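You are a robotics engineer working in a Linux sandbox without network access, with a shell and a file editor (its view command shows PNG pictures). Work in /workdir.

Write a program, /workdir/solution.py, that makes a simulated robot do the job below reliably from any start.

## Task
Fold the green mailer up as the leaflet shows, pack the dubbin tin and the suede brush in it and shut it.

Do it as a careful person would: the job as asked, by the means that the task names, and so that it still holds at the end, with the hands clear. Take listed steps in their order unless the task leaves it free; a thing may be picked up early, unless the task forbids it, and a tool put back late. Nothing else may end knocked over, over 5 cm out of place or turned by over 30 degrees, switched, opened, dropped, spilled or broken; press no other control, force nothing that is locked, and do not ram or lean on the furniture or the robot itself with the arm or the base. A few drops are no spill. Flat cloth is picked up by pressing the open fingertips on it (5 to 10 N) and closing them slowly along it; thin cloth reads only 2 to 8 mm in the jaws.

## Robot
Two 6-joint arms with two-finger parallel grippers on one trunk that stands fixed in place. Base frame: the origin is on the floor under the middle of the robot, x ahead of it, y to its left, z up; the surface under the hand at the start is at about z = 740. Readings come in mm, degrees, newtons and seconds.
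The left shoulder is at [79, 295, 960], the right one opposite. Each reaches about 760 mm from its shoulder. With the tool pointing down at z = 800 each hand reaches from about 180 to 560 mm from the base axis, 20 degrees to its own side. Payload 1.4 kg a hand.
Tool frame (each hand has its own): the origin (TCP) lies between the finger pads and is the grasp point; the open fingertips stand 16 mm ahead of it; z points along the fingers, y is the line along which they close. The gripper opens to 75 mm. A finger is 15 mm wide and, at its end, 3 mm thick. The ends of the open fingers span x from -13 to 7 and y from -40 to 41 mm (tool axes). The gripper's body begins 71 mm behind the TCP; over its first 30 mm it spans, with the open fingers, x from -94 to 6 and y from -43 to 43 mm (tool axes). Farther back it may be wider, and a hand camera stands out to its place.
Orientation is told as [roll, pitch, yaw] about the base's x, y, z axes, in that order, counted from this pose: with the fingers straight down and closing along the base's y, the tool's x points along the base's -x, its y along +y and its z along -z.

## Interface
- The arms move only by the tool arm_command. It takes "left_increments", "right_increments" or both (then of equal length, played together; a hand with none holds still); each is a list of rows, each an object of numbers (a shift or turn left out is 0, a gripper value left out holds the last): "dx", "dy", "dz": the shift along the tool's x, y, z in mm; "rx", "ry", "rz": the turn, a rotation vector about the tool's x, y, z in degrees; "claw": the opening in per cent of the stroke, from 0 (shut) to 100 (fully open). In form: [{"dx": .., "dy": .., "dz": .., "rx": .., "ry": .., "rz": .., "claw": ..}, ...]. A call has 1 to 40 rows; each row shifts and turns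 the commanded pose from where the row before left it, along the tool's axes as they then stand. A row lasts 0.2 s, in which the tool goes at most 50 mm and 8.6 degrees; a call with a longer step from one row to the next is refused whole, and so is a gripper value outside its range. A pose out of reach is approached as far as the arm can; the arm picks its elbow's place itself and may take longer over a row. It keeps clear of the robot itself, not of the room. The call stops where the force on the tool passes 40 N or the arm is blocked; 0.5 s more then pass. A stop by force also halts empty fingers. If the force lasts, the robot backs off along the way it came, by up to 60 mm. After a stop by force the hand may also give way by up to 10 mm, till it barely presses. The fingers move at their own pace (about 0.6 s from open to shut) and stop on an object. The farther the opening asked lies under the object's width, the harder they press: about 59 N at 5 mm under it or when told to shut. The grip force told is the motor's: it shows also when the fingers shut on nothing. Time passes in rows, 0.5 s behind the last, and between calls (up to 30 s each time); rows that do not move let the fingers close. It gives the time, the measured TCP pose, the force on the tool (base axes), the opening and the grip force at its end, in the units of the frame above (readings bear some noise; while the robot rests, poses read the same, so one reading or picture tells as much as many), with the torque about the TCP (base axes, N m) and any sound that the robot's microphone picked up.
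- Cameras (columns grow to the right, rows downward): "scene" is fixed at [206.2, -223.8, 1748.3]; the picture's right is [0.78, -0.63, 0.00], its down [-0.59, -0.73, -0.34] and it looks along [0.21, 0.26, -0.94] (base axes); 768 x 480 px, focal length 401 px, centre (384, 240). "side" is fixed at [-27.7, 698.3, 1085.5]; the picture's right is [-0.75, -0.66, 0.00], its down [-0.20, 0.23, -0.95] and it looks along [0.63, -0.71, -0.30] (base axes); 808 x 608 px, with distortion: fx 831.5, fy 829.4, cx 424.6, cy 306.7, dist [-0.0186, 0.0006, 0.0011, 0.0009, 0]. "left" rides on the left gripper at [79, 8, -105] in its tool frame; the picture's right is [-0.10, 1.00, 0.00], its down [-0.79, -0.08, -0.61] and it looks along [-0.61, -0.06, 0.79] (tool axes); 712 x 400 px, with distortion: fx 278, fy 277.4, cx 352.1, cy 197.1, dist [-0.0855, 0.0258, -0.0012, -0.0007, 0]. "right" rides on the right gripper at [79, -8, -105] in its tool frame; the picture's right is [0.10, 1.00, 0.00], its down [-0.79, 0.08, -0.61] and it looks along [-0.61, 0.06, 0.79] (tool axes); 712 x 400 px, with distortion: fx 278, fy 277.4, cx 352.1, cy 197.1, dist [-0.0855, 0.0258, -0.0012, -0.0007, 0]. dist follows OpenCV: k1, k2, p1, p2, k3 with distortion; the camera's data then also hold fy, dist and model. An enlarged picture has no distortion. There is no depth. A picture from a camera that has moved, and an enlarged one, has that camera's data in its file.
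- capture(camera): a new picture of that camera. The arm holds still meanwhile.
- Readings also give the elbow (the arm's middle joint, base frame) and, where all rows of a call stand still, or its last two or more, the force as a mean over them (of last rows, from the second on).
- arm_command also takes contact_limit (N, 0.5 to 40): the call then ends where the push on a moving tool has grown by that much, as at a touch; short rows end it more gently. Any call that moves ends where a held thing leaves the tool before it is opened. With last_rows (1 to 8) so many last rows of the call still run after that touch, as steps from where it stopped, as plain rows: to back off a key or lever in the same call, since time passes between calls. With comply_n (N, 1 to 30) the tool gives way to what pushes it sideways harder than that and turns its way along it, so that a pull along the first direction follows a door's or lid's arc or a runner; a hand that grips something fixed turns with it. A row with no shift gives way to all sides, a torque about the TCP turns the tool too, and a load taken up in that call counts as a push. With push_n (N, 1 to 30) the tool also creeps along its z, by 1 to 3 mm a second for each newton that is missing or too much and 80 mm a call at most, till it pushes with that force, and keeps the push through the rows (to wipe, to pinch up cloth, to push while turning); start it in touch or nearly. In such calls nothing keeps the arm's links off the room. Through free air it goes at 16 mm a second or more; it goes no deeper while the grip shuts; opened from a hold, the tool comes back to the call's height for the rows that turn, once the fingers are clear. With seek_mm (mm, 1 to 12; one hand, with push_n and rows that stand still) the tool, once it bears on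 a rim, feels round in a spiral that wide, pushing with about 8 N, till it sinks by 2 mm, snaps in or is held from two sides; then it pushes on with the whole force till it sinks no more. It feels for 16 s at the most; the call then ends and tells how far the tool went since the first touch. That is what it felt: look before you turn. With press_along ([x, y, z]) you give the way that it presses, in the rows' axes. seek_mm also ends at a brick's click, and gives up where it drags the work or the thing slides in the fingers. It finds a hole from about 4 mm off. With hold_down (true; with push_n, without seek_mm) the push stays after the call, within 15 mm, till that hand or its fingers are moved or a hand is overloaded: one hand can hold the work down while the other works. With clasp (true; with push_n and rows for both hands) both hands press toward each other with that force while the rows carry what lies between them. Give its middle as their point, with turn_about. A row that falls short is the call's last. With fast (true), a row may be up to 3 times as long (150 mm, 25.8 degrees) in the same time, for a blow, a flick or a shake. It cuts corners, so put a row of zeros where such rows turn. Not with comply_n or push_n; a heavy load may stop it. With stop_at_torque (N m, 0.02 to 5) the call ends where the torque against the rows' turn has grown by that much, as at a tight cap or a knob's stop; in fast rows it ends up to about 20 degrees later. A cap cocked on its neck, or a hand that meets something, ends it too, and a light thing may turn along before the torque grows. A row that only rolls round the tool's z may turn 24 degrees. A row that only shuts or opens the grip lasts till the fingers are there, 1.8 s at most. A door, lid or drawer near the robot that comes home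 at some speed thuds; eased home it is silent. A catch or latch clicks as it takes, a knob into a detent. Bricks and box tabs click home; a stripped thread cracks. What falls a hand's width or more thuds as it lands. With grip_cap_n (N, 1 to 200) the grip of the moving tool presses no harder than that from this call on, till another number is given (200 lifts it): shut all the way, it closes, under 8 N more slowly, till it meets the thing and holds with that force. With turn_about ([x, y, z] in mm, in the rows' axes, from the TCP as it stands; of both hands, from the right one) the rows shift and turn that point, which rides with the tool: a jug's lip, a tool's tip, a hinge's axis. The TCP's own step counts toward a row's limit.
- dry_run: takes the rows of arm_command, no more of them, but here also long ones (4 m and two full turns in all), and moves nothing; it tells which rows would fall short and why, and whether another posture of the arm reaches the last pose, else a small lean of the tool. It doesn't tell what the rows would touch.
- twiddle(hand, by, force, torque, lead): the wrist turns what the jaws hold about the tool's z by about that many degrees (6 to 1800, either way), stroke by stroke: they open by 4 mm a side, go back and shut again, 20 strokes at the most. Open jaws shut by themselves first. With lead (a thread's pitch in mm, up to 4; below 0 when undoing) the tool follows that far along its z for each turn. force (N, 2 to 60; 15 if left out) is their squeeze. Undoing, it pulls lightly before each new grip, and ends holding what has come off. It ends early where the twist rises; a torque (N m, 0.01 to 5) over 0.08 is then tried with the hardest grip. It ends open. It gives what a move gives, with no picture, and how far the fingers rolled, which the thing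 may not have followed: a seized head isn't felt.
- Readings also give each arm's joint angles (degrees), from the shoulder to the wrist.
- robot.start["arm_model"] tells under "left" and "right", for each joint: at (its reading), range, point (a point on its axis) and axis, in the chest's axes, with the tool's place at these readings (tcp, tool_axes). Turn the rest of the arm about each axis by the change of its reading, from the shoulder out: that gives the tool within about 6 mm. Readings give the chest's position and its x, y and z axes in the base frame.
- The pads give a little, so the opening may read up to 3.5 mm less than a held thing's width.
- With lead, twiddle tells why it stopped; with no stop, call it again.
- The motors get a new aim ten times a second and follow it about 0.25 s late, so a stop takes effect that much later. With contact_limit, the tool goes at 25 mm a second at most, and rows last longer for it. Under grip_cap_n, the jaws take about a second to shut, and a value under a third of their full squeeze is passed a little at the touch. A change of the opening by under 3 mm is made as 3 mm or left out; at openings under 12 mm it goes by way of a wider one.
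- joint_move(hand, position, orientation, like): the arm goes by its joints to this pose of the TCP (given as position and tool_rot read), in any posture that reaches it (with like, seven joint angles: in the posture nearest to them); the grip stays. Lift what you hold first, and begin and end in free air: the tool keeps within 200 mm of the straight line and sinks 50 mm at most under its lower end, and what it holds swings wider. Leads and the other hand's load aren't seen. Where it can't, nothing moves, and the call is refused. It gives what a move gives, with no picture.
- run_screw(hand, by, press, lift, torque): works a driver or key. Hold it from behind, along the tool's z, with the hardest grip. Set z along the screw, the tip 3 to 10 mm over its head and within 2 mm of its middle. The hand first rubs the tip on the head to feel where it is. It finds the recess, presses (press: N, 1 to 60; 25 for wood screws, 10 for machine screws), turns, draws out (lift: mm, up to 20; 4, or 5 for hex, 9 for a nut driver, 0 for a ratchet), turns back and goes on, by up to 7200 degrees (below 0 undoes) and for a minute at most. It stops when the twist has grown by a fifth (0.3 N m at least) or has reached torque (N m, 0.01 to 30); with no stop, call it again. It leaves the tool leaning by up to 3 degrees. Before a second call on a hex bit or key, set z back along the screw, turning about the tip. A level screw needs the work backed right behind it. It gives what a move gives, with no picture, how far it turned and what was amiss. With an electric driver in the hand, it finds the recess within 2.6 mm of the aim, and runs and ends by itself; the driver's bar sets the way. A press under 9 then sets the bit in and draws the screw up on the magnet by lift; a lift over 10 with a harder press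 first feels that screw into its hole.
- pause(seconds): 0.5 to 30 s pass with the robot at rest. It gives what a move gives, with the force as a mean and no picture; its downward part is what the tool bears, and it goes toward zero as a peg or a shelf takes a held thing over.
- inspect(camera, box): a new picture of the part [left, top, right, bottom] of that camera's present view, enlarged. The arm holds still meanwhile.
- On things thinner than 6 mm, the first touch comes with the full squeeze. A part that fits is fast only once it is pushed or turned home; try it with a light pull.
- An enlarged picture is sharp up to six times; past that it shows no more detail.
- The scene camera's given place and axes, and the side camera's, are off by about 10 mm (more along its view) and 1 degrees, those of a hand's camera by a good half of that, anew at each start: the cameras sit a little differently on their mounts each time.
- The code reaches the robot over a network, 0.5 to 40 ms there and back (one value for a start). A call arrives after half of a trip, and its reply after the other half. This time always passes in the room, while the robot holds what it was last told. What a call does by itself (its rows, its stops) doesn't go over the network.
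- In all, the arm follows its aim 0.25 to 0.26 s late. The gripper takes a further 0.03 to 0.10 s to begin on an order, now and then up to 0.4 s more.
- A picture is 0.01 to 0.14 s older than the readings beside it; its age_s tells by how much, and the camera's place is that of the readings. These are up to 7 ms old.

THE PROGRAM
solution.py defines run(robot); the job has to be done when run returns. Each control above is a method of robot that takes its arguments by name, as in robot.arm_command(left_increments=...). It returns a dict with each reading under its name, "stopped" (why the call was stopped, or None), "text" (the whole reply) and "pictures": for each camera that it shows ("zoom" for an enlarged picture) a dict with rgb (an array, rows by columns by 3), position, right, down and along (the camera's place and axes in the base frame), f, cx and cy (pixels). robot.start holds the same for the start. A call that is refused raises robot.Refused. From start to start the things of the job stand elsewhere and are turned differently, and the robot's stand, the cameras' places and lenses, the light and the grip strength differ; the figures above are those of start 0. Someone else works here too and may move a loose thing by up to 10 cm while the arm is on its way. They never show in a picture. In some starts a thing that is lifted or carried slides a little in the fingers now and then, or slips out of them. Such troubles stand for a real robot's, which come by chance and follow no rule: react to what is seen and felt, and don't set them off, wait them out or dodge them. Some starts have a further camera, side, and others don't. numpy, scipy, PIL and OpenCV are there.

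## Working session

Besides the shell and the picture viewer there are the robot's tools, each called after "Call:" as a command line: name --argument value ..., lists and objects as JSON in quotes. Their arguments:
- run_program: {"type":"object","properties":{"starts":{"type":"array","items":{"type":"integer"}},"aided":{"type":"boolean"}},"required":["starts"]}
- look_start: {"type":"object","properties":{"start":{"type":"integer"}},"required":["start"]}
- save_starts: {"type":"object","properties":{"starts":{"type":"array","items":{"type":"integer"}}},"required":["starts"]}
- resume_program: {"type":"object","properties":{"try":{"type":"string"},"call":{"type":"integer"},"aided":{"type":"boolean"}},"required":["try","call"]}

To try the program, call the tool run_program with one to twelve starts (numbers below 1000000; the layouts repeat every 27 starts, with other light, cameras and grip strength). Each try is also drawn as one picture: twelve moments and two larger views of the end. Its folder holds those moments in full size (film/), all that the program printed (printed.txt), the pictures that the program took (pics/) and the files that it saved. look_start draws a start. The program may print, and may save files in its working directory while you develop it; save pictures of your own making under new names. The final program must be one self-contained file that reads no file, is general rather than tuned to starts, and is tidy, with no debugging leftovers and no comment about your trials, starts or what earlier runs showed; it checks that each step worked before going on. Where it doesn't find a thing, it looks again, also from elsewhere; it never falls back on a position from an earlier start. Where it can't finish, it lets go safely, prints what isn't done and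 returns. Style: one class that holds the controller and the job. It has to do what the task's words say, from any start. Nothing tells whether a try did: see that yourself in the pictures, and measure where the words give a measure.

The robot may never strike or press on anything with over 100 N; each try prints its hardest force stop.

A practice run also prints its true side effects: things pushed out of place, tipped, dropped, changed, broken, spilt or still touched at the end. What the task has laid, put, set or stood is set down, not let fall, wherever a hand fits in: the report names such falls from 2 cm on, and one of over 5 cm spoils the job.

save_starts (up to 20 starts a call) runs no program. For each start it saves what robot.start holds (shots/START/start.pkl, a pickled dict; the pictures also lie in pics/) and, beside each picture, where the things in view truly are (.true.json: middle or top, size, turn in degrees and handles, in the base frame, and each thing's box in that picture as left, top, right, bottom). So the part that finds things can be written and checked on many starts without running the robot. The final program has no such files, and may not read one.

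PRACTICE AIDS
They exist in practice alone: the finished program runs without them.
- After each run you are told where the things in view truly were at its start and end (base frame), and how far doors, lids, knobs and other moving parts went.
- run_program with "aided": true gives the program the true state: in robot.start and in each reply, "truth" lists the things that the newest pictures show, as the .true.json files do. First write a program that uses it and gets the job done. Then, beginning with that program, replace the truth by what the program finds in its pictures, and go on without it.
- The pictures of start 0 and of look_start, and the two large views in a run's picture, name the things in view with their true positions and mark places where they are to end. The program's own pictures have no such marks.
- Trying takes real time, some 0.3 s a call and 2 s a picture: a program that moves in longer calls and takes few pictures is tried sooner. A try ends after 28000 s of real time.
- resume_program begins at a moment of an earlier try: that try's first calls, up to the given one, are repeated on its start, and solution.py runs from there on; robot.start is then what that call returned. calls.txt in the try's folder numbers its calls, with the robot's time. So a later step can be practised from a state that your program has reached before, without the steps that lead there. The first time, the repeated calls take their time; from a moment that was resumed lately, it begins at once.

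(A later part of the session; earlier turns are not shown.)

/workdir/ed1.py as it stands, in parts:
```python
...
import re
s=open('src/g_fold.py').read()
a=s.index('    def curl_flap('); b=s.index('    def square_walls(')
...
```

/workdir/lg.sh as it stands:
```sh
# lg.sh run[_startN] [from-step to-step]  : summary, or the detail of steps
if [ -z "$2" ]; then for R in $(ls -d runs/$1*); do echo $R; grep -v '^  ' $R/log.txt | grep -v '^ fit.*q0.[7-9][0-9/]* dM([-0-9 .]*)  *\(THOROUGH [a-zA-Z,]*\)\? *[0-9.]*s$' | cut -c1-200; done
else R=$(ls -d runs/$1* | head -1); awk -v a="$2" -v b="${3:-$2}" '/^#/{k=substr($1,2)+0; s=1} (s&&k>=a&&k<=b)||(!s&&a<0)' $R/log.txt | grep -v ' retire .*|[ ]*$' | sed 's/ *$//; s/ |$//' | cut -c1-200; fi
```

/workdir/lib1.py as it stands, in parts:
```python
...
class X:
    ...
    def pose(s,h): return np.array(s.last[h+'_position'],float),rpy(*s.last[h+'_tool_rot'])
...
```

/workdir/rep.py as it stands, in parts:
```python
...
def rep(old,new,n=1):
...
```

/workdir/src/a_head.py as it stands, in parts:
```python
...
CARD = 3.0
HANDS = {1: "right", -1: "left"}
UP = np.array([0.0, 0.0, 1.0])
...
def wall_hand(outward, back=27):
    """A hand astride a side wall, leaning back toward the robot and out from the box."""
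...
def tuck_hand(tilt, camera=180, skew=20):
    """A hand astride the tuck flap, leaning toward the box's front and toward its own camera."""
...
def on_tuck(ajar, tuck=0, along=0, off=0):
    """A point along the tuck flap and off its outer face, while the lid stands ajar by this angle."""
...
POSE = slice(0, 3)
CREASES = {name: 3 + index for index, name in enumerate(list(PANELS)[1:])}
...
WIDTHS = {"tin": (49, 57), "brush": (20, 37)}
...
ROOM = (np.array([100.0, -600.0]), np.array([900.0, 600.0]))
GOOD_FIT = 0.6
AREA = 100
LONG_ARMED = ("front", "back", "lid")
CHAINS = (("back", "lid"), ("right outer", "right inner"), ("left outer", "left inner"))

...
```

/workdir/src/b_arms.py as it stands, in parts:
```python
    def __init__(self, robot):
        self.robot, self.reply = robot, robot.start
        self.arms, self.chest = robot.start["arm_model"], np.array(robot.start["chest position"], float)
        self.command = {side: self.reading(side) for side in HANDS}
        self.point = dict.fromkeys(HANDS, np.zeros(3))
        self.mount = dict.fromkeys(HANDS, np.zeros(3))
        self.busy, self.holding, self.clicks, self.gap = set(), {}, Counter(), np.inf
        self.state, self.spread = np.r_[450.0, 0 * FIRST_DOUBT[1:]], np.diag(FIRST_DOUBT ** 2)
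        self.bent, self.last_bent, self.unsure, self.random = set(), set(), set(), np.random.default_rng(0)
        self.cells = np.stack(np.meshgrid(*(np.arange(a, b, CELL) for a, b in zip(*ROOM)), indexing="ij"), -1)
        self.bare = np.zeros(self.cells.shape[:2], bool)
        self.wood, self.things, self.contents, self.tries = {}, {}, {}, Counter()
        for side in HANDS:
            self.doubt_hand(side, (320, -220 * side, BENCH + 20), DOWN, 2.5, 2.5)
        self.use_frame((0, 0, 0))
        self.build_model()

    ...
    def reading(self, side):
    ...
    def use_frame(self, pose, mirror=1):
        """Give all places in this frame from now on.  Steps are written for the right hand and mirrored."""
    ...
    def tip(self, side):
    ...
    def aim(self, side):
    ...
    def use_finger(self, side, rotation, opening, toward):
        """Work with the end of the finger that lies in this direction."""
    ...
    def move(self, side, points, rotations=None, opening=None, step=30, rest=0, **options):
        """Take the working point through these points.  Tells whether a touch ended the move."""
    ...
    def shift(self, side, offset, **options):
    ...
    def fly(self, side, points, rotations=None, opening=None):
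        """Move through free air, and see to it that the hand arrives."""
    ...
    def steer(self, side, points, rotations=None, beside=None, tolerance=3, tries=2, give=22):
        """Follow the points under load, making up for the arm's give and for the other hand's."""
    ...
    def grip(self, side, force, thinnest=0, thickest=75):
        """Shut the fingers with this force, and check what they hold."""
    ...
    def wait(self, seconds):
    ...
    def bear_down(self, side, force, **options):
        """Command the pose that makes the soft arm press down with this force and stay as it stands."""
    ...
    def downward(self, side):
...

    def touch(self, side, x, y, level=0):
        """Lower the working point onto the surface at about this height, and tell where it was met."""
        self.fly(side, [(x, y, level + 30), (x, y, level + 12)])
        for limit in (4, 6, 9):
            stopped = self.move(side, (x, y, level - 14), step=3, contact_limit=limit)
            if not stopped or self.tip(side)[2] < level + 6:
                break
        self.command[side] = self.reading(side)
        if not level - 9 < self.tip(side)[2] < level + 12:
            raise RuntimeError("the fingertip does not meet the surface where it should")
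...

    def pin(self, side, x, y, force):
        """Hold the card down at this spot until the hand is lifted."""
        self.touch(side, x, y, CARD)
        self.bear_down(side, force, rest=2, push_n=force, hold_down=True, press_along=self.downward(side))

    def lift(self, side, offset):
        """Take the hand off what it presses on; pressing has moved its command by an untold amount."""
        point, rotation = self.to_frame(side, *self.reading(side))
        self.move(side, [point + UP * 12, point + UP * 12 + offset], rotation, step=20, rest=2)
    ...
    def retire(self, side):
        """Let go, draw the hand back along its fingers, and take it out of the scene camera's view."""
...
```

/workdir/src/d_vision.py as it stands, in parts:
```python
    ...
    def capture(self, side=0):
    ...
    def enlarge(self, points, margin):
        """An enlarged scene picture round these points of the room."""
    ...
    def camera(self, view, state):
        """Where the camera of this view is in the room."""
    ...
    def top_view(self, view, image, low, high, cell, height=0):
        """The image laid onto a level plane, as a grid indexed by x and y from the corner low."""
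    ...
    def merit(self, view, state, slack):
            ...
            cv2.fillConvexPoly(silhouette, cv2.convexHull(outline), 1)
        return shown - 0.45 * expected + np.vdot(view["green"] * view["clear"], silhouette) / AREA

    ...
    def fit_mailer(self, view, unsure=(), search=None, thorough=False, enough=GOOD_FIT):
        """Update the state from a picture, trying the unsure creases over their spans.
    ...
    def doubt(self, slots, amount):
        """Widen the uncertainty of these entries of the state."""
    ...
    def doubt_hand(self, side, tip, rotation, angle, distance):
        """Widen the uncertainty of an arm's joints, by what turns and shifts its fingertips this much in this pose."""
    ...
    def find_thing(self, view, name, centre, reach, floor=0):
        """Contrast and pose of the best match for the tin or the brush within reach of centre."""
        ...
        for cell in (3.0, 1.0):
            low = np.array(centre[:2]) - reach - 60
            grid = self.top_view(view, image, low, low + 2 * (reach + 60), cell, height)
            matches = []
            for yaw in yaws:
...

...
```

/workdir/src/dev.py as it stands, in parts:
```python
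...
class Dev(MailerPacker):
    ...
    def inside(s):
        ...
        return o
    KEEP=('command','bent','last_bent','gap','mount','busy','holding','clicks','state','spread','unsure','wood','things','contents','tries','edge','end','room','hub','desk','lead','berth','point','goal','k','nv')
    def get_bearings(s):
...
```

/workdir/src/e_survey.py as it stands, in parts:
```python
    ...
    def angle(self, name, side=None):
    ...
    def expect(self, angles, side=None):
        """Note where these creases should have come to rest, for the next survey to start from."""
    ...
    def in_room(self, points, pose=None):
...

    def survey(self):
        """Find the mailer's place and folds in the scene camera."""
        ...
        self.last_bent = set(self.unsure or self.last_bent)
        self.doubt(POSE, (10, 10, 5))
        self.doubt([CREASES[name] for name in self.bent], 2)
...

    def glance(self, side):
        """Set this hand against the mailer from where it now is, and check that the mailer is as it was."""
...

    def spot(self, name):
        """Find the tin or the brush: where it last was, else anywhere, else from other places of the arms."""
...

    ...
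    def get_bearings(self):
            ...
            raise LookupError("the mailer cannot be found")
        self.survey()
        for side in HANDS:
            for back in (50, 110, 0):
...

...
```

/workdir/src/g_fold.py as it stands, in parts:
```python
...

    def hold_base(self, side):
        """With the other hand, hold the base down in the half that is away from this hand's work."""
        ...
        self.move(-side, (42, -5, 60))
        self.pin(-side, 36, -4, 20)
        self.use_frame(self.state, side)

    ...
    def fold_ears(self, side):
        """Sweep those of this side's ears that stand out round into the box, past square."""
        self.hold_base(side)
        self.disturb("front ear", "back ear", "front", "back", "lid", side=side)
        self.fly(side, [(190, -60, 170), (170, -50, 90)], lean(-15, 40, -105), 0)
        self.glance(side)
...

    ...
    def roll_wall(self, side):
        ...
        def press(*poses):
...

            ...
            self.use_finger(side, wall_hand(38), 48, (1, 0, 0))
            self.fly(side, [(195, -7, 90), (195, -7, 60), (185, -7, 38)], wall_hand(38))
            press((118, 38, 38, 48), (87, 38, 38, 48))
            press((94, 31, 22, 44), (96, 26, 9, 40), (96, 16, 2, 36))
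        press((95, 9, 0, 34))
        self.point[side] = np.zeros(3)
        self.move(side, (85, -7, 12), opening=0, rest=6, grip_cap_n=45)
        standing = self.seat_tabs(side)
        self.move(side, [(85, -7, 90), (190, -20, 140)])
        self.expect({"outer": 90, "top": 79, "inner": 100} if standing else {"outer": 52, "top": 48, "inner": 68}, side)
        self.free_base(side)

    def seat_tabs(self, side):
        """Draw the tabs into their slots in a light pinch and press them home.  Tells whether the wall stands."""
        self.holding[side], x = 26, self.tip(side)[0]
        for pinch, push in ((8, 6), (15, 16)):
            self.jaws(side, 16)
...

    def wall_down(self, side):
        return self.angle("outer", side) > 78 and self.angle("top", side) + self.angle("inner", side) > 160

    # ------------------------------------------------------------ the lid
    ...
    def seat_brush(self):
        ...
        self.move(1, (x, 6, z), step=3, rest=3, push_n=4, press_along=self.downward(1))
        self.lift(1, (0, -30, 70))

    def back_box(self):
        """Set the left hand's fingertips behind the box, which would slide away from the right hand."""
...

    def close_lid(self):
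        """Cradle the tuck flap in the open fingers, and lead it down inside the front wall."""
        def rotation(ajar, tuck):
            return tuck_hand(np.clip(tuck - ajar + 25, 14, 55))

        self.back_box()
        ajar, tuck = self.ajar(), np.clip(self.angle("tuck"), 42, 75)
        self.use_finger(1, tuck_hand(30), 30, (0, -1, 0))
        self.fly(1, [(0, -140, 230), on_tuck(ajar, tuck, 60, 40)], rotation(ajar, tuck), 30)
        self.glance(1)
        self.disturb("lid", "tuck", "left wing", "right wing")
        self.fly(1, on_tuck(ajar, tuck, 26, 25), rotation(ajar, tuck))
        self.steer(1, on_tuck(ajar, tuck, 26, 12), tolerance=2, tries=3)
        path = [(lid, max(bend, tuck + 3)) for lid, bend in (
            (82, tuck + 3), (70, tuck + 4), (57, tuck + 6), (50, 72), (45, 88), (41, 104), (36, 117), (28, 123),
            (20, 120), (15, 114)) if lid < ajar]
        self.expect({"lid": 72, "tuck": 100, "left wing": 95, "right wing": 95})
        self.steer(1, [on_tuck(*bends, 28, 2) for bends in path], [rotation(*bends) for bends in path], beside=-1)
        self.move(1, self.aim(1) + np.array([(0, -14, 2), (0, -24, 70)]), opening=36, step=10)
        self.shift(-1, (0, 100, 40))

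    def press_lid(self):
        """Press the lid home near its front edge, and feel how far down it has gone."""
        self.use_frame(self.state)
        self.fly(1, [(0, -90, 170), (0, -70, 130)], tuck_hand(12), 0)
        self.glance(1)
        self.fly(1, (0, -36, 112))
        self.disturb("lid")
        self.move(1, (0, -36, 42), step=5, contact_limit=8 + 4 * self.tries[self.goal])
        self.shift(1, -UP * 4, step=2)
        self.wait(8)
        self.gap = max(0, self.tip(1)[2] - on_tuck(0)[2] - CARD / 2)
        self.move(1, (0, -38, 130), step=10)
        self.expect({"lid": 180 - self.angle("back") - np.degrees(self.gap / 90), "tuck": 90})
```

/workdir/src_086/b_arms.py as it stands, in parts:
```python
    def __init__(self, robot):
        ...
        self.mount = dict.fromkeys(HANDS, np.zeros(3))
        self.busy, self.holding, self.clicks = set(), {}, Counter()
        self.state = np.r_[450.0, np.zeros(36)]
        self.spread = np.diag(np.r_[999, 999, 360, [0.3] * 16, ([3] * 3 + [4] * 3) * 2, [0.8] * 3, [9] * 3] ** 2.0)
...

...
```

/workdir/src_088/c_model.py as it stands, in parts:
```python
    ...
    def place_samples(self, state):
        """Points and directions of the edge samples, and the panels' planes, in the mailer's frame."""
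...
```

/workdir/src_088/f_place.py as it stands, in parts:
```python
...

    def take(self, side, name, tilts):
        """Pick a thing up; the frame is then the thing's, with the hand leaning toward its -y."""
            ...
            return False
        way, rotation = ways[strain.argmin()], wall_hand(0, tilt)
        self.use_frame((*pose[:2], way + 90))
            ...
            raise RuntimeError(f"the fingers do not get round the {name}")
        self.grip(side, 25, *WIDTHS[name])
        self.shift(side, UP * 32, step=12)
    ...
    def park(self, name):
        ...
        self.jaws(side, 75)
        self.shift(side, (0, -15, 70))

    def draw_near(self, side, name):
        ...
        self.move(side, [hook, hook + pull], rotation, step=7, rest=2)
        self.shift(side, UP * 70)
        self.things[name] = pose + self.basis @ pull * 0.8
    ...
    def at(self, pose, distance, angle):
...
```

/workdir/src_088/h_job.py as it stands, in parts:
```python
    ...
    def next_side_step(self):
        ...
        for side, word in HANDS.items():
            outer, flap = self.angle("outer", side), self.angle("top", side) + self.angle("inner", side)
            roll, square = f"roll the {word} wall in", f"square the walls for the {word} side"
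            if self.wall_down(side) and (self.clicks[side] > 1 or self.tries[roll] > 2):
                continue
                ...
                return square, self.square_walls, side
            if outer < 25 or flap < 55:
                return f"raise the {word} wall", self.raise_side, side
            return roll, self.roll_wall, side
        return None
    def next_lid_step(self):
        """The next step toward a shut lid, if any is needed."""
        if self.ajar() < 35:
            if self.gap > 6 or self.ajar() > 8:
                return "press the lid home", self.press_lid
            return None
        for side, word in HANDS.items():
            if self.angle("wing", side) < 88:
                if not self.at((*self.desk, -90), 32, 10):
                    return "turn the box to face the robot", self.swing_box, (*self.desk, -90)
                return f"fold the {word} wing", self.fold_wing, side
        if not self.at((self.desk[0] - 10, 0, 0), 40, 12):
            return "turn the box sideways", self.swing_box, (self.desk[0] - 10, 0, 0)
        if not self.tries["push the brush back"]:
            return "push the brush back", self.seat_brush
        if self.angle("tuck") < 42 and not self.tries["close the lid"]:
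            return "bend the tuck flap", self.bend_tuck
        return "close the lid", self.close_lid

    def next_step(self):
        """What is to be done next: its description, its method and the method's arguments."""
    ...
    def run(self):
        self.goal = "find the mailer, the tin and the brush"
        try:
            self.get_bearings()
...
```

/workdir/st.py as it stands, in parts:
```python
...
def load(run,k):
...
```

```bash
cd /workdir; python3 - <<'E'
import pickle
R=pickle.load(open('sceneval.pkl','rb'))
for run,n,goal,out in R:
    q,e,t=out[2]; b={k:round(v) for k,v in e.items() if abs(v)>(10 if k in('front','back','lid') else 18)}
    if b or q<.66: print(run[9:],n,goal[:26],'%.2f'%q,b)
E
```

```text
0/ 79 close the lid 0.80 {'tuck': 33}
0/ 82 turn the box to face the r 0.83 {'tuck': 33, 'right wing': -24}
0/ 85 turn the box to face the r 0.71 {'tuck': 26, 'right sum': -19}
0/ 88 turn the box sideways 0.82 {'right sum': -20}
0/ 92 close the lid 0.77 {'tuck': 88, 'right sum': -21}
0/ 96 press the lid home 0.72 {'lid': -12, 'tuck': 71, 'right sum': -22}
0/ 101 close the lid 0.78 {'right sum': -21}
11/ 55 roll the right wall in 0.00 {'right outer': -39, 'right sum': -118}
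14/ 78 close the lid 0.96 {'lid': 21}
17/ 26 raise the front wall 0.98 {'lid': 11}
18/ 75 close the lid 0.96 {'lid': 18}
3/ 103 close the lid 0.69 {'lid': 18, 'tuck': 25, 'right wing': -37}
3/ 108 close the lid 0.53 {}
3/ 111 press the lid home 0.45 {}
4/ 55 roll the right wall in 0.89 {'right outer': -32}
4/ 98 press the lid home 0.96 {'lid': 12}
5/ 66 turn the box to face the r 0.91 {'left sum': -24}
6/ 88 close the lid 0.90 {'tuck': -22}
9/ 115 close the lid 0.86 {'lid': -33}
9/ 118 press the lid home 0.88 {'left wing': -21, 'right wing': -29}
```

```bash
cd /workdir; f(){ sh lg.sh $1 $2 | grep -v -E "retire|hold_base|free_base|^ fit|find|$3" | sed 's/\[[0-9]*\] //; s/ tin([^)]*)//' | cut -c1-140; }; f 088_start4 21 'take|XX'; f 088_start3 10 XX; f 088_start11 10 XX | grep -E '#|fe=|be='
```

```text
#21 t1124.6 [F=89 B=89 lid=-4 tk=-4 lfe=89 lbe=90 lo=90 lt=81 li=98 rfe=90 rbe=90 ro=90 rt=80 ri=99 M=445,54,-89] -> pack the brush
  r  (295 160 37) e(3 -2 5) F(0 -1 -2) o33
  r  (162 -31 76) e(3 1 4) F(0 0 -1) o33
  fit71 right q0.89/86 dM(-1 -1 0.1) [ 0.7  0.7 -2.7  1.7 -5.8  3. ]   0.1s
  r fly (13 2 76) e(4 -2 0) F(2 -3 0) o33 | in= brush(24 -8 71 51)
  r fly (13 2 76) e(4 -2 0) F(1 -1 -1) o33
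  r fly (18 -1 73) e(-1 1 3) F(-2 1 -1) o33 | in= brush(27 -13 68 51)
  r  (18 -2 58) e(0 0 0) F(-1 2 -2) o33 | lfe=90 in= brush(29 -16 54 52) stopped in row 6 (right hand): the force
  r  (18 -3 30) e(-1 2 -6) F(1 0 2) o33 | M=441,54,-91 in= brush(31 -10 29 54)
  r  (29 16 26) e(4 -2 -7) F(1 -3 3) o33 | M=455,50,-108 in= brush(25 -1 24 20)
  r set_down (28 17 25) e(0 0 0) F(0 -1 1) o33 | in= brush(24 -1 22 20) stopped in row 3 (right hand): the force
  r set_down (27 18 22) e(0 0 0) F(-3 2 0) o33 | lid=-5 in= brush(23 1 18 19) stopped in row 5 (right hand): the force
  r jaws (29 17 21) e(-2 1 0) F(-1 0 -1) o45 | lid=-6 M=456,49,-108 in= brush(22 -0 15 19)
  r  (195 -40 150) e(-5 0 0) F(0 2 0) o45
#10 t417.9 [F=79 B=85 lid=3 tk=-5 lfe=-14 lbe=-5 rfe=-14 rbe=-5 M=469,-25,-90] -> fold the right ears in
  fit30 left q0.92/94 dM(-1 -2 0.6) [-1.5 -1.4  1.1 -4.5 -2.6  2. ]   0.1s
  r fly (175 -50 91) e(-5 0 -1) F(1 0 1) o0 H20
  r fly (175 -50 91) e(-5 0 -1) F(0 0 1) o0 H20
  r fly (170 -50 90) e(0 0 0) F(0 0 1) o0 H21
  fit31 right q0.90/172 dM(-1 -0 0.1) [-1.1 -2.5  3.1 -3.3  1.4 -3.3]   0.1s
  r fly (115 -94 18) e(3 2 -1) F(0 0 1) o0 H21
  r  (59 -42 9) e(-5 6 12) F(7 3 -3) o0 H21 | F=90 B=82 lid=1 lo=0 rfe=108 M=472,-6,-97
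  wait 6 | F=77 rfe=126
  r  (130 -11 25) e(5 -4 0) F(0 -3 0) o0 H23 | rfe=73
  r fly (108 94 19) e(8 2 -2) F(-1 0 0) o0 H22
  r fly (108 94 19) e(8 2 -2) F(0 0 0) o0 H22
  r fly (116 96 17) e(0 0 0) F(1 -1 -1) o0 H22
  r  (58 33 20) e(-3 2 1) F(2 -2 2) o0 H22 | B=76 rbe=115
  wait 6 | B=75 rbe=116
  r  (138 19 28) e(-3 -9 2) F(0 2 -2) o0 H22 | rbe=67
  r  (184 9 68) e(-4 -9 2) F(0 0 -2) o0 H22
#10 t394.8 [F=86 B=86 tk=-7 lfe=-13 lbe=-6 rfe=-13 rbe=-6 M=459,54,-90] -> fold the right ears in
  r  (63 -41 18) e(-9 5 3) F(15 -3 7) o0 H23 | F=99 B=83 lid=0 rfe=26 ro=-2 rt=2 M=471,62,-83
  wait 6 | rfe=25 M=472,64,-83
  r  (134 -11 22) e(1 -4 3) F(0 -1 0) o0 H20 | F=87 rfe=14 ro=0 rt=1 M=473,63,-82
```

```bash
cd /workdir; cat > ed.py <<'E'
from rep import rep
rep("GOOD_FIT = 0.6\nAREA = 100\n","GOOD_FIT = 0.6\n"); rep("silhouette) / AREA","silhouette) / 70")
# take
rep('''    def touch(self, side, x, y, level=0):
        """Lower the working point onto the surface at about this height, and tell where it was met."""
        self.fly(side, [(x, y, level + 30), (x, y, level + 12)])
''','''    def touch(self, side, x, y, level=0, start=12):
        """Lower the working point onto the surface at about this height, and tell where it was met."""
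        self.fly(side, [(x, y, level + start + 18), (x, y, level + start)])
''')
s=open('src/f_place.py').read(); a=s.index("        way, rotation = ways[strain.argmin()], wall_hand(0, tilt)"); b=s.index("        self.grip(side, 25, *WIDTHS[name])")
rep(s[a:b],'''        self.use_frame((*pose[:2], ways[strain.argmin()] + 90))
        self.fly(side, [(0, -25, 170), (0, -25, 75)], wall_hand(0, tilt), 75)
        x, y = self.sight(side, name, 0)
        floor = self.touch(side, x, y / 2, start=40) - 3
        self.fly(side, (x, y / 2, floor + 10))
        x, y = self.sight(side, name, floor)
        self.fly(side, (x, y + 4, floor + 10))
''')
rep('''    def take(self, side, name, tilts):''','''    def sight(self, side, name, floor):
        """Where this hand's camera sees a thing in the frame, which has its origin where the thing should be."""
        contrast, seen = self.find_thing(self.capture(side), name, self.things[name], 40, floor)
        x, y, _ = self.basis.T @ (seen - self.things[name])
        if contrast > 0.9 and abs(x) < 20 and abs(y) < 25:
            return x, y
        if self.tries[self.goal] < 3:
            raise RuntimeError(f"the {name} is not where it was")
        return 0, 0

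    def take(self, side, name, tilts):''')
rep('''            low = np.array(centre[:2]) - reach - 60
            grid = self.top_view(view, image, low, low + 2 * (reach + 60), cell, height)
''','''            low = np.array(centre[:2]) - reach - 100
            grid = self.top_view(view, image, low, low + 2 * (reach + 100), cell, height)
''')
rep("self.shift(side, (0, -15, 70))","self.shift(side, UP * 70)")
# holder
rep('''        self.touch(side, x, y, CARD)
        self.bear_down(side, force, rest=2, push_n=force, hold_down=True, press_along=self.downward(side))
''','''        self.touch(side, x, y, CARD)
        self.hold_down(side, force)

    def hold_down(self, side, force):
        self.bear_down(side, force, rest=2, push_n=force, hold_down=True, press_along=self.downward(side))
''')
rep("def hold_base(self, side):","def hold_base(self, side, force=20):"); rep("self.pin(-side, 36, -4, 20)","self.pin(-side, 36, -4, force)")
rep('''        self.hold_base(side)
        self.clicks[side] = 0
''','''        self.hold_base(side, 14)
        self.clicks[side] = 0
''')
rep('''            self.fly(side, [(195, -7, 90), (195, -7, 60), (185, -7, 38)], wall_hand(38))
            press((118, 38, 38, 48), (87, 38, 38, 48))
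''','''            z = 38 if self.flap(side) < 100 and self.angle("outer", side) > 45 else 28
            self.fly(side, [(195, -7, 90), (195, -7, 60), (185, -7, z)], wall_hand(38))
            press((118, z, 38, 48), (87, 38, 38, 48))
''')
rep('''        self.point[side] = np.zeros(3)
        self.move(side, (85, -7, 12), opening=0, rest=6, grip_cap_n=45)
        standing = self.seat_tabs(side)
        self.move(side, [(85, -7, 90), (190, -20, 140)])
        self.expect({"outer": 90, "top": 79, "inner": 100} if standing else {"outer": 52, "top": 48, "inner": 68}, side)
''','''        self.point[side], self.holding[side] = np.zeros(3), 26
        for _ in range(3):
            if not self.move(side, (85, -7, 12), opening=0, rest=6, grip_cap_n=45, contact_limit=40):
                break
            self.hold_down(-side, 14)
        angles = (90, 79, 100) if self.seat_tabs(side) else (52, 48, 68)
        self.move(side, [(85, -7, 90), (190, -20, 140)])
        self.expect(dict(zip(("outer", "top", "inner"), angles)), side)
''')
rep("        self.holding[side], x = 26, self.tip(side)[0]\n","        x = self.tip(side)[0]\n")
rep('''    def wall_down(self, side):
        return self.angle("outer", side) > 78 and self.angle("top", side) + self.angle("inner", side) > 160
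''','''    def flap(self, side):
        """How far the inner wall is folded against the outer one."""
        return self.angle("top", side) + self.angle("inner", side)

    def wall_down(self, side):
        return self.angle("outer", side) > 78 and self.flap(side) > 160
''')
rep('''outer, flap = self.angle("outer", side), self.angle("top", side) + self.angle("inner", side)''','''outer, flap = self.angle("outer", side), self.flap(side)''')
rep('''            if outer < 25 or flap < 55:
                return f"raise the {word} wall", self.raise_side, side
''','''            if outer < 25 or flap < 55 and self.tries[stand] < 2 + self.tries[roll]:
                return stand, self.raise_side, side
''')
rep('''            roll, square = f"roll the {word} wall in", f"square the walls for the {word} side"
''','''            square, stand = f"square the walls for the {word} side", f"raise the {word} wall"
            roll = f"roll the {word} wall in"
''')
# lid
s=open('src/g_fold.py').read(); a=s.index("    def close_lid")
rep(s[a:],'''    def close_lid(self):
        """Cradle the tuck flap in the open fingers, and lead it down inside the front wall."""
        def rotation(ajar, tuck):
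            return tuck_hand(np.clip(tuck - ajar + 25, 14, 48))

        def lead(*path):
            self.steer(1, [on_tuck(*bends, 27, 2) for bends in path], [rotation(*bends) for bends in path], beside=-1)

        self.back_box()
        ajar, tuck = self.ajar(), np.clip(self.angle("tuck"), 42, 65)
        self.use_finger(1, tuck_hand(30), 42, (0, -1, 0))
        self.fly(1, [(0, -140, 230), on_tuck(ajar, tuck, 60, 40)], rotation(ajar, tuck), 42)
        self.glance(1)
        self.fly(1, on_tuck(ajar, tuck, 25, 25), rotation(ajar, tuck))
        self.steer(1, on_tuck(ajar, tuck, 25, 12), tolerance=2, tries=3)
        self.expect({"lid": 72, "tuck": 101})
        lead(*((lid, max(bend, tuck + 3)) for lid, bend in ((82, 0), (70, 0), (57, 0), (50, 72)) if lid < ajar),
             (45, 88), (41, 104))
        spot = self.aim(1)
        self.use_finger(1, tuck_hand(30), 32, (0, -1, 0))
        self.move(1, spot, opening=32)
        lead((36, 117), (28, 123), (20, 120), (15, 114))
        self.move(1, self.aim(1) + np.array([(0, -14, 2), (0, -24, 70)]), opening=38, step=10)
        self.shift(-1, (0, 100, 40))

    def press_lid(self):
        """Press the lid home near its front edge, and feel how far down it has gone."""
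        self.use_frame(self.state)
        self.fly(1, [(0, -90, 170), (0, -70, 130)], tuck_hand(12), 0)
        self.glance(1)
        self.fly(1, (0, -36, 112))
        self.gap = np.inf
        for limit in (8, 12, 16, 20, 24):
            if not self.move(1, (0, -36, 42), step=5, contact_limit=limit):
                raise RuntimeError("the fingertip does not meet the lid")
            self.shift(1, -UP * 3, step=2)
            self.wait(6)
            self.gap = max(0, self.tip(1)[2] - on_tuck(0)[2] - CARD / 2)
            if self.gap < 5:
                break
            self.move(1, self.tip(1) + UP * 8)
        self.move(1, (0, -38, 130), step=10)
        self.expect({"lid": 180 - self.angle("back") - np.degrees(self.gap / 90), "tuck": 90})
''')
rep('''        self.lift(1, (0, -30, 70))
''','''        self.lift(1, (0, -30, 70))
        self.contents["brush"][1] = np.inf
''')
s=open('src/e_survey.py').read(); a=s.index("    def survey"); b=s.index("        self.doubt(POSE, (10, 10, 5))")
rep(s[a:b],'''    def clear_hands(self):
        for side in sorted(self.busy, key=lambda side: -self.reading(side)[0][2]):
            self.retire(side)

    def survey(self):
        """Find the mailer's place and folds in the scene camera."""
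        self.clear_hands()
        self.last_bent = set(self.unsure or self.last_bent)
''')
rep('''    def spot(self, name):''','''    def review_lid(self):
        """Find the box again, and see from close by how far its lid stands open; from above, that hardly shows."""
        self.clear_hands()
        self.doubt(POSE, (10, 10, 5))
        self.fit_mailer(self.enlarge(self.in_room(self.place_samples(self.state)[0]), 130), (), (110, 24), enough=0.4)
        self.use_frame(self.state)
        self.fly(1, [(0, -120, 180), (0, -90, 135)], tuck_hand(20), 0)
        view, self.last_bent = self.capture(1), {"lid", "tuck"}
        self.doubt(POSE, (2, 2, 1))
        self.doubt([CREASES[name] for name in self.last_bent], 10)
        self.doubt_hand(1, *view["carrier"], 0.25, 0.7)
        self.fit_mailer(view, self.last_bent, thorough=True, enough=0.45)
        self.clear_hands()

    def spot(self, name):''')
rep('CHAINS = (("back", "lid"),','CHAINS = (("back", "lid"), ("lid", "tuck"),')
s=open('src/h_job.py').read(); a=s.index("        if self.ajar() < 35:"); b=s.index("    def next_step")
rep(s[a:b],'''        if self.ajar() < 35:
            return ("press the lid home", self.press_lid) if self.gap > 5 or self.ajar() > 14 else None
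        for side, word in HANDS.items():
            if self.angle("wing", side) < 88 and not self.tries["turn the box sideways"]:
                if not self.at((*self.desk, -90), 32, 10):
                    return "turn the box to face the robot", self.swing_box, (*self.desk, -90)
                return f"fold the {word} wing", self.fold_wing, side
        if not self.at((self.desk[0] - 10, 0, 0), *((90, 35) if self.tries["bend the tuck flap"] else (40, 12))):
            return "turn the box sideways", self.swing_box, (self.desk[0] - 10, 0, 0)
        if not self.brush_seated and self.tries["push the brush back"] < 3:
            return "push the brush back", self.seat_brush
        if self.angle("tuck") < 36:
            return "bend the tuck flap", self.bend_tuck
        return "close the lid", self.close_lid

''')
rep('''        self.contents["brush"][1] = np.inf
''','''        self.brush_seated = True
''')
rep("self.busy, self.holding, self.clicks, self.gap = set(), {}, Counter(), np.inf","self.busy, self.holding, self.clicks = set(), {}, Counter()\n        self.goal, self.brush_seated, self.gap = \"find the mailer, the tin and the brush\", False, np.inf")
rep('''        self.goal = "find the mailer, the tin and the brush"
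        try:''','''        try:''')
rep('''        self.survey()
        if step == self.pack:''','''        if step in (self.close_lid, self.press_lid):
            self.review_lid()
        else:
            self.survey()
        if step == self.pack:''')
rep("'last_bent','gap',","'last_bent','gap','brush_seated',")
E
python3 ed.py; sed -n '/def survey/,/def glance/p' src/e_survey.py | head -12; python3 mk.py dev ''
```

```text
    def survey(self):
        """Find the mailer's place and folds in the scene camera."""
        self.clear_hands()
        self.last_bent = set(self.unsure or self.last_bent)
        self.doubt(POSE, (10, 10, 5))
        self.doubt([CREASES[name] for name in self.bent], 2)
        for margin, search in ((60, (30, 20)), (130, (130, 60)), (300, (300, 180))):
            view = self.enlarge(self.in_room(self.place_samples(self.state)[0]), margin)
            for thorough in (False, True):
                self.doubt([CREASES[name] for name in self.unsure], 10)
                fit = self.fit_mailer(view, self.unsure, search, thorough) or 0
                self.unsure = self.misfits(view) if fit > GOOD_FIT else set(self.bent)
```

Call:
run_program --starts '[5,20,0,11,24,22,26,7,9,25]' --aided true

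```text
start 5: the program ran to its end; ended at 1371 s after 792 calls; force stops 1, the hardest at 40 N; side effects: none; picture: runs/089_start5/film.png
truly, at the start (base frame, mm): green mailer middle [386.0, -54.0, 741.0], turned -80.0 degrees; dubbin tin middle [326.0, 242.0, 750.0], turned -58.0 degrees; green mailer inside top [390.0, -54.0, 743.0], turned -80.0 degrees; suede brush middle [597.0, -214.0, 752.0], turned 134.0 degrees; boot stud middle [458.0, -600.0, 870.0], turned -90.0 degrees; green mailer left inner wall middle [356.0, 111.0, 741.0], turned to 0.0 degrees (shut 90.0, open 0.0); green mailer left wall top middle [361.0, 84.0, 741.0], turned to 0.0 degrees (shut 90.0, open 0.0); worn stud middle [502.0, -600.0, 866.0], turned -90.0 degrees; green mailer left outer wall middle [366.0, 57.0, 741.0], turned to -0.0 degrees (shut 90.0, open 0.0); green mailer left front ear middle [291.0, 38.0, 741.0], turned to -0.0 degrees (shut 90.0, open 0.0); scrap tray middle [410.0, -465.0, 752.0], turned -90.0 degrees; green mailer left back ear middle [442.0, 66.0, 741.0], turned to 0.0 degrees (shut 90.0, open 0.0); green mailer front wall middle [310.0, -68.0, 741.0], turned to 0.0 degrees (shut 90.0, open 0.0); green mailer back wall middle [463.0, -40.0, 741.0], turned to -0.0 degrees (shut 90.0, open 0.0); green mailer left lid wing middle [522.0, 67.0, 741.0], turned to 0.0 degrees (shut 90.0, open 0.0); green mailer lid middle [538.0, -26.0, 741.0], turned to -0.0 degrees (shut 90.0, open 0.0)
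truly, at the end (base frame, mm): green mailer middle [433.0, 7.0, 741.0], turned 4.0 degrees; dubbin tin middle [401.0, -9.0, 753.0], turned 52.0 degrees; green mailer inside top [433.0, 11.0, 743.0], turned 4.0 degrees; suede brush middle [461.0, 12.0, 755.0], turned -86.0 degrees; scrap tray middle [410.0, -465.0, 752.0], turned -90.0 degrees; boot stud middle [458.0, -600.0, 870.0], turned -90.0 degrees; worn stud middle [502.0, -600.0, 866.0], turned -90.0 degrees; green mailer back wall middle [430.0, 60.0, 766.0], turned to 91.1 degrees (shut 90.0, open 0.0); green mailer left back ear middle [346.0, 31.0, 764.0], turned to 89.5 degrees (shut 90.0, open 0.0); green mailer left front ear middle [350.0, -29.0, 765.0], turned to 89.5 degrees (shut 90.0, open 0.0); green mailer front wall middle [437.0, -47.0, 766.0], turned to 89.4 degrees (shut 90.0, open 0.0); green mailer tuck flap middle [437.0, -44.0, 765.0], turned to 88.0 degrees (shut 90.0, open 0.0); green mailer left wall top middle [348.0, 1.0, 791.0], turned to 80.9 degrees (shut 90.0, open 0.0); green mailer left lid wing middle [360.0, 2.0, 771.0], turned to 102.2 degrees (shut 90.0, open 0.0); green mailer left inner wall middle [352.0, 2.0, 768.0], turned to 98.1 degrees (shut 90.0, open 0.0); green mailer left outer wall middle [345.0, 1.0, 766.0], turned to 89.5 degrees (shut 90.0, open 0.0)
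truly, parts that move: green mailer left inner wall turns from 90 (shut) to 0 (open) degrees: 0 at the start, 0 to 107.1 on the way, 98.1 at the end; green mailer left wall top turns from 90 (shut) to 0 (open) degrees: 0 at the start, 0 to 99.4 on the way, 80.9 at the end; green mailer left outer wall turns from 90 (shut) to 0 (open) degrees: -0 at the start, -0.1 to 90.6 on the way, 89.5 at the end; green mailer left front ear turns from 90 (shut) to 0 (open) degrees: -0 at the start, -32.4 to 155.1 on the way, 89.5 at the end; green mailer left back ear turns from 90 (shut) to 0 (open) degrees: 0 at the start, -30.1 to 148.3 on the way, 89.5 at the end; green mailer front wall turns from 90 (shut) to 0 (open) degrees: 0 at the start, 0 to 147.7 on the way, 89.4 at the end; green mailer back wall turns from 90 (shut) to 0 (open) degrees: -0 at the start, -0.3 to 148.7 on the way, 91.1 at the end; green mailer left lid wing turns from 90 (shut) to 0 (open) degrees: 0 at the start, 0 to 172 on the way, 102.2 at the end

start 20: the program ran to its end; ended at 159 s after 119 calls; force stops 0; side effects: none; picture: runs/089_start20/film.png
truly, at the start (base frame, mm): green mailer middle [483.0, 79.0, 741.0], turned -71.0 degrees; dubbin tin middle [496.0, 295.0, 750.0], turned -64.0 degrees; green mailer inside top [487.0, 80.0, 743.0], turned -71.0 degrees; suede brush middle [718.0, -239.0, 752.0], turned -62.0 degrees; boot stud middle [558.0, -600.0, 870.0], turned -90.0 degrees; scrap tray middle [510.0, -465.0, 752.0], turned -90.0 degrees; worn stud middle [602.0, -600.0, 866.0], turned -90.0 degrees; green mailer left inner wall middle [429.0, 238.0, 741.0], turned to 0.0 degrees (shut 90.0, open 0.0); green mailer left wall top middle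 [437.0, 212.0, 741.0], turned to 0.0 degrees (shut 90.0, open 0.0)
truly, at the end (base frame, mm): green mailer middle [408.0, -111.0, 742.0], turned -66.0 degrees; dubbin tin middle [654.0, 339.0, 750.0], turned -64.0 degrees; green mailer inside top [411.0, -109.0, 743.0], turned -66.0 degrees; suede brush middle [629.0, -325.0, 757.0], turned -3.0 degrees; green mailer right front ear middle [381.0, -240.0, 742.0], turned to 0.0 degrees (shut 90.0, open 0.0); scrap tray middle [510.0, -465.0, 752.0], turned -90.0 degrees; green mailer right inner wall middle [476.0, -264.0, 742.0], turned to -0.0 degrees (shut 90.0, open 0.0); green mailer right wall top middle [465.0, -239.0, 742.0], turned to -0.0 degrees (shut 90.0, open 0.0); green mailer right outer wall middle [453.0, -214.0, 742.0], turned to 0.0 degrees (shut 90.0, open 0.0); boot stud middle [558.0, -600.0, 870.0], turned -90.0 degrees; green mailer front wall middle [337.0, -142.0, 742.0], turned to 0.1 degrees (shut 90.0, open 0.0); worn stud middle [602.0, -600.0, 866.0], turned -90.0 degrees; green mailer right back ear middle [521.0, -178.0, 742.0], turned to 0.0 degrees (shut 90.0, open 0.0); green mailer left front ear middle [294.0, -43.0, 742.0], turned to 0.0 degrees (shut 90.0, open 0.0); green mailer left inner wall middle [340.0, 43.0, 742.0], turned to -0.0 degrees (shut 90.0, open 0.0); green mailer back wall middle [479.0, -79.0, 742.0], turned to 0.0 degrees (shut 90.0, open 0.0)
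truly, parts that move: green mailer left inner wall turns from 90 (shut) to 0 (open) degrees: 0 at the start, 0 to 0 on the way, -0 at the end; green mailer left wall top turns from 90 (shut) to 0 (open) degrees: 0 at the start, 0 to 0 on the way, -0 at the end; green mailer right front ear turns from 90 (shut) to 0 (open) degrees: -0 at the start, -0 to -0 on the way, 0 at the end; green mailer left front ear turns from 90 (shut) to 0 (open) degrees: -0 at the start, -0 to -0 on the way, 0 at the end; green mailer left outer wall turns from 90 (shut) to 0 (open) degrees: -0 at the start, -0 to -0 on the way, 0 at the end; green mailer left back ear turns from 90 (shut) to 0 (open) degrees: 0 at the start, 0 to 0 on the way, 0 at the end; green mailer left lid wing turns from 90 (shut) to 0 (open) degrees: 0 at the start, 0 to 0 on the way, 0 at the end; green mailer front wall turns from 90 (shut) to 0 (open) degrees: 0 at the start, 0 to 0.1 on the way, 0.1 at the end

start 0: the program ran to its end; ended at 1738 s after 971 calls; force stops 0; side effects: none; picture: runs/089_start0/film.png
truly, at the start (base frame, mm): green mailer middle [410.0, 142.0, 741.0], turned -117.0 degrees; dubbin tin middle [665.0, 304.0, 750.0], turned 159.0 degrees; green mailer inside top [414.0, 140.0, 743.0], turned -117.0 degrees; suede brush middle [561.0, -125.0, 752.0], turned 64.0 degrees; green mailer front wall middle [341.0, 178.0, 741.0], turned to 0.0 degrees (shut 90.0, open 0.0); green mailer left front ear middle [392.0, 273.0, 741.0], turned to -0.0 degrees (shut 90.0, open 0.0); boot stud middle [508.0, -500.0, 870.0], turned -90.0 degrees; green mailer left outer wall middle [462.0, 243.0, 741.0], turned to -0.0 degrees (shut 90.0, open 0.0); green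 mailer right front ear middle [293.0, 81.0, 741.0], turned to -0.0 degrees (shut 90.0, open 0.0); green mailer left wall top middle [475.0, 267.0, 741.0], turned to 0.0 degrees (shut 90.0, open 0.0); scrap tray middle [460.0, -365.0, 752.0], turned -90.0 degrees; green mailer left inner wall middle [487.0, 292.0, 741.0], turned to 0.0 degrees (shut 90.0, open 0.0); green mailer right outer wall middle [359.0, 42.0, 741.0], turned to -0.0 degrees (shut 90.0, open 0.0); green mailer back wall middle [480.0, 106.0, 741.0], turned to -0.0 degrees (shut 90.0, open 0.0); worn stud middle [552.0, -500.0, 866.0], turned -90.0 degrees; green mailer left back ear middle [528.0, 203.0, 741.0], turned to 0.0 degrees (shut 90.0, open 0.0)
truly, at the end (base frame, mm): green mailer middle [440.0, 3.0, 741.0], turned 2.0 degrees; dubbin tin middle [400.0, -21.0, 753.0], turned -117.0 degrees; green mailer inside top [439.0, 7.0, 743.0], turned 2.0 degrees; suede brush middle [459.0, 2.0, 755.0], turned 91.0 degrees; boot stud middle [508.0, -500.0, 870.0], turned -90.0 degrees; scrap tray middle [460.0, -365.0, 752.0], turned -90.0 degrees; worn stud middle [552.0, -500.0, 866.0], turned -90.0 degrees; green mailer back wall middle [438.0, 56.0, 766.0], turned to 91.1 degrees (shut 90.0, open 0.0); green mailer left front ear middle [356.0, -31.0, 765.0], turned to 89.5 degrees (shut 90.0, open 0.0); green mailer front wall middle [441.0, -51.0, 766.0], turned to 89.4 degrees (shut 90.0, open 0.0); green mailer tuck flap middle [441.0, -48.0, 765.0], turned to 87.9 degrees (shut 90.0, open 0.0); green mailer left back ear middle [353.0, 30.0, 764.0], turned to 89.5 degrees (shut 90.0, open 0.0); green mailer left wall top middle [354.0, 0.0, 791.0], turned to 81.5 degrees (shut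 90.0, open 0.0); green mailer left outer wall middle [351.0, 0.0, 766.0], turned to 89.5 degrees (shut 90.0, open 0.0); green mailer left lid wing middle [366.0, 0.0, 771.0], turned to 101.8 degrees (shut 90.0, open 0.0); green mailer left inner wall middle [358.0, 0.0, 767.0], turned to 97.6 degrees (shut 90.0, open 0.0)
truly, parts that move: green mailer front wall turns from 90 (shut) to 0 (open) degrees: 0 at the start, 0 to 146.6 on the way, 89.4 at the end; green mailer left front ear turns from 90 (shut) to 0 (open) degrees: -0 at the start, -27.9 to 155.9 on the way, 89.5 at the end; green mailer left outer wall turns from 90 (shut) to 0 (open) degrees: -0 at the start, -0 to 90.5 on the way, 89.5 at the end; green mailer right front ear turns from 90 (shut) to 0 (open) degrees: -0 at the start, -27.9 to 156.8 on the way, 89.5 at the end; green mailer left wall top turns from 90 (shut) to 0 (open) degrees: 0 at the start, 0 to 99.4 on the way, 81.5 at the end; green mailer left inner wall turns from 90 (shut) to 0 (open) degrees: 0 at the start, 0 to 106.2 on the way, 97.6 at the end; green mailer right outer wall turns from 90 (shut) to 0 (open) degrees: -0 at the start, -0.1 to 90.6 on the way, 89.5 at the end; green mailer back wall turns from 90 (shut) to 0 (open) degrees: -0 at the start, -0.8 to 144.4 on the way, 91.1 at the end

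start 11: the program ran to its end; ended at 1608 s after 947 calls; force stops 0; side effects: none; picture: runs/089_start11/film.png
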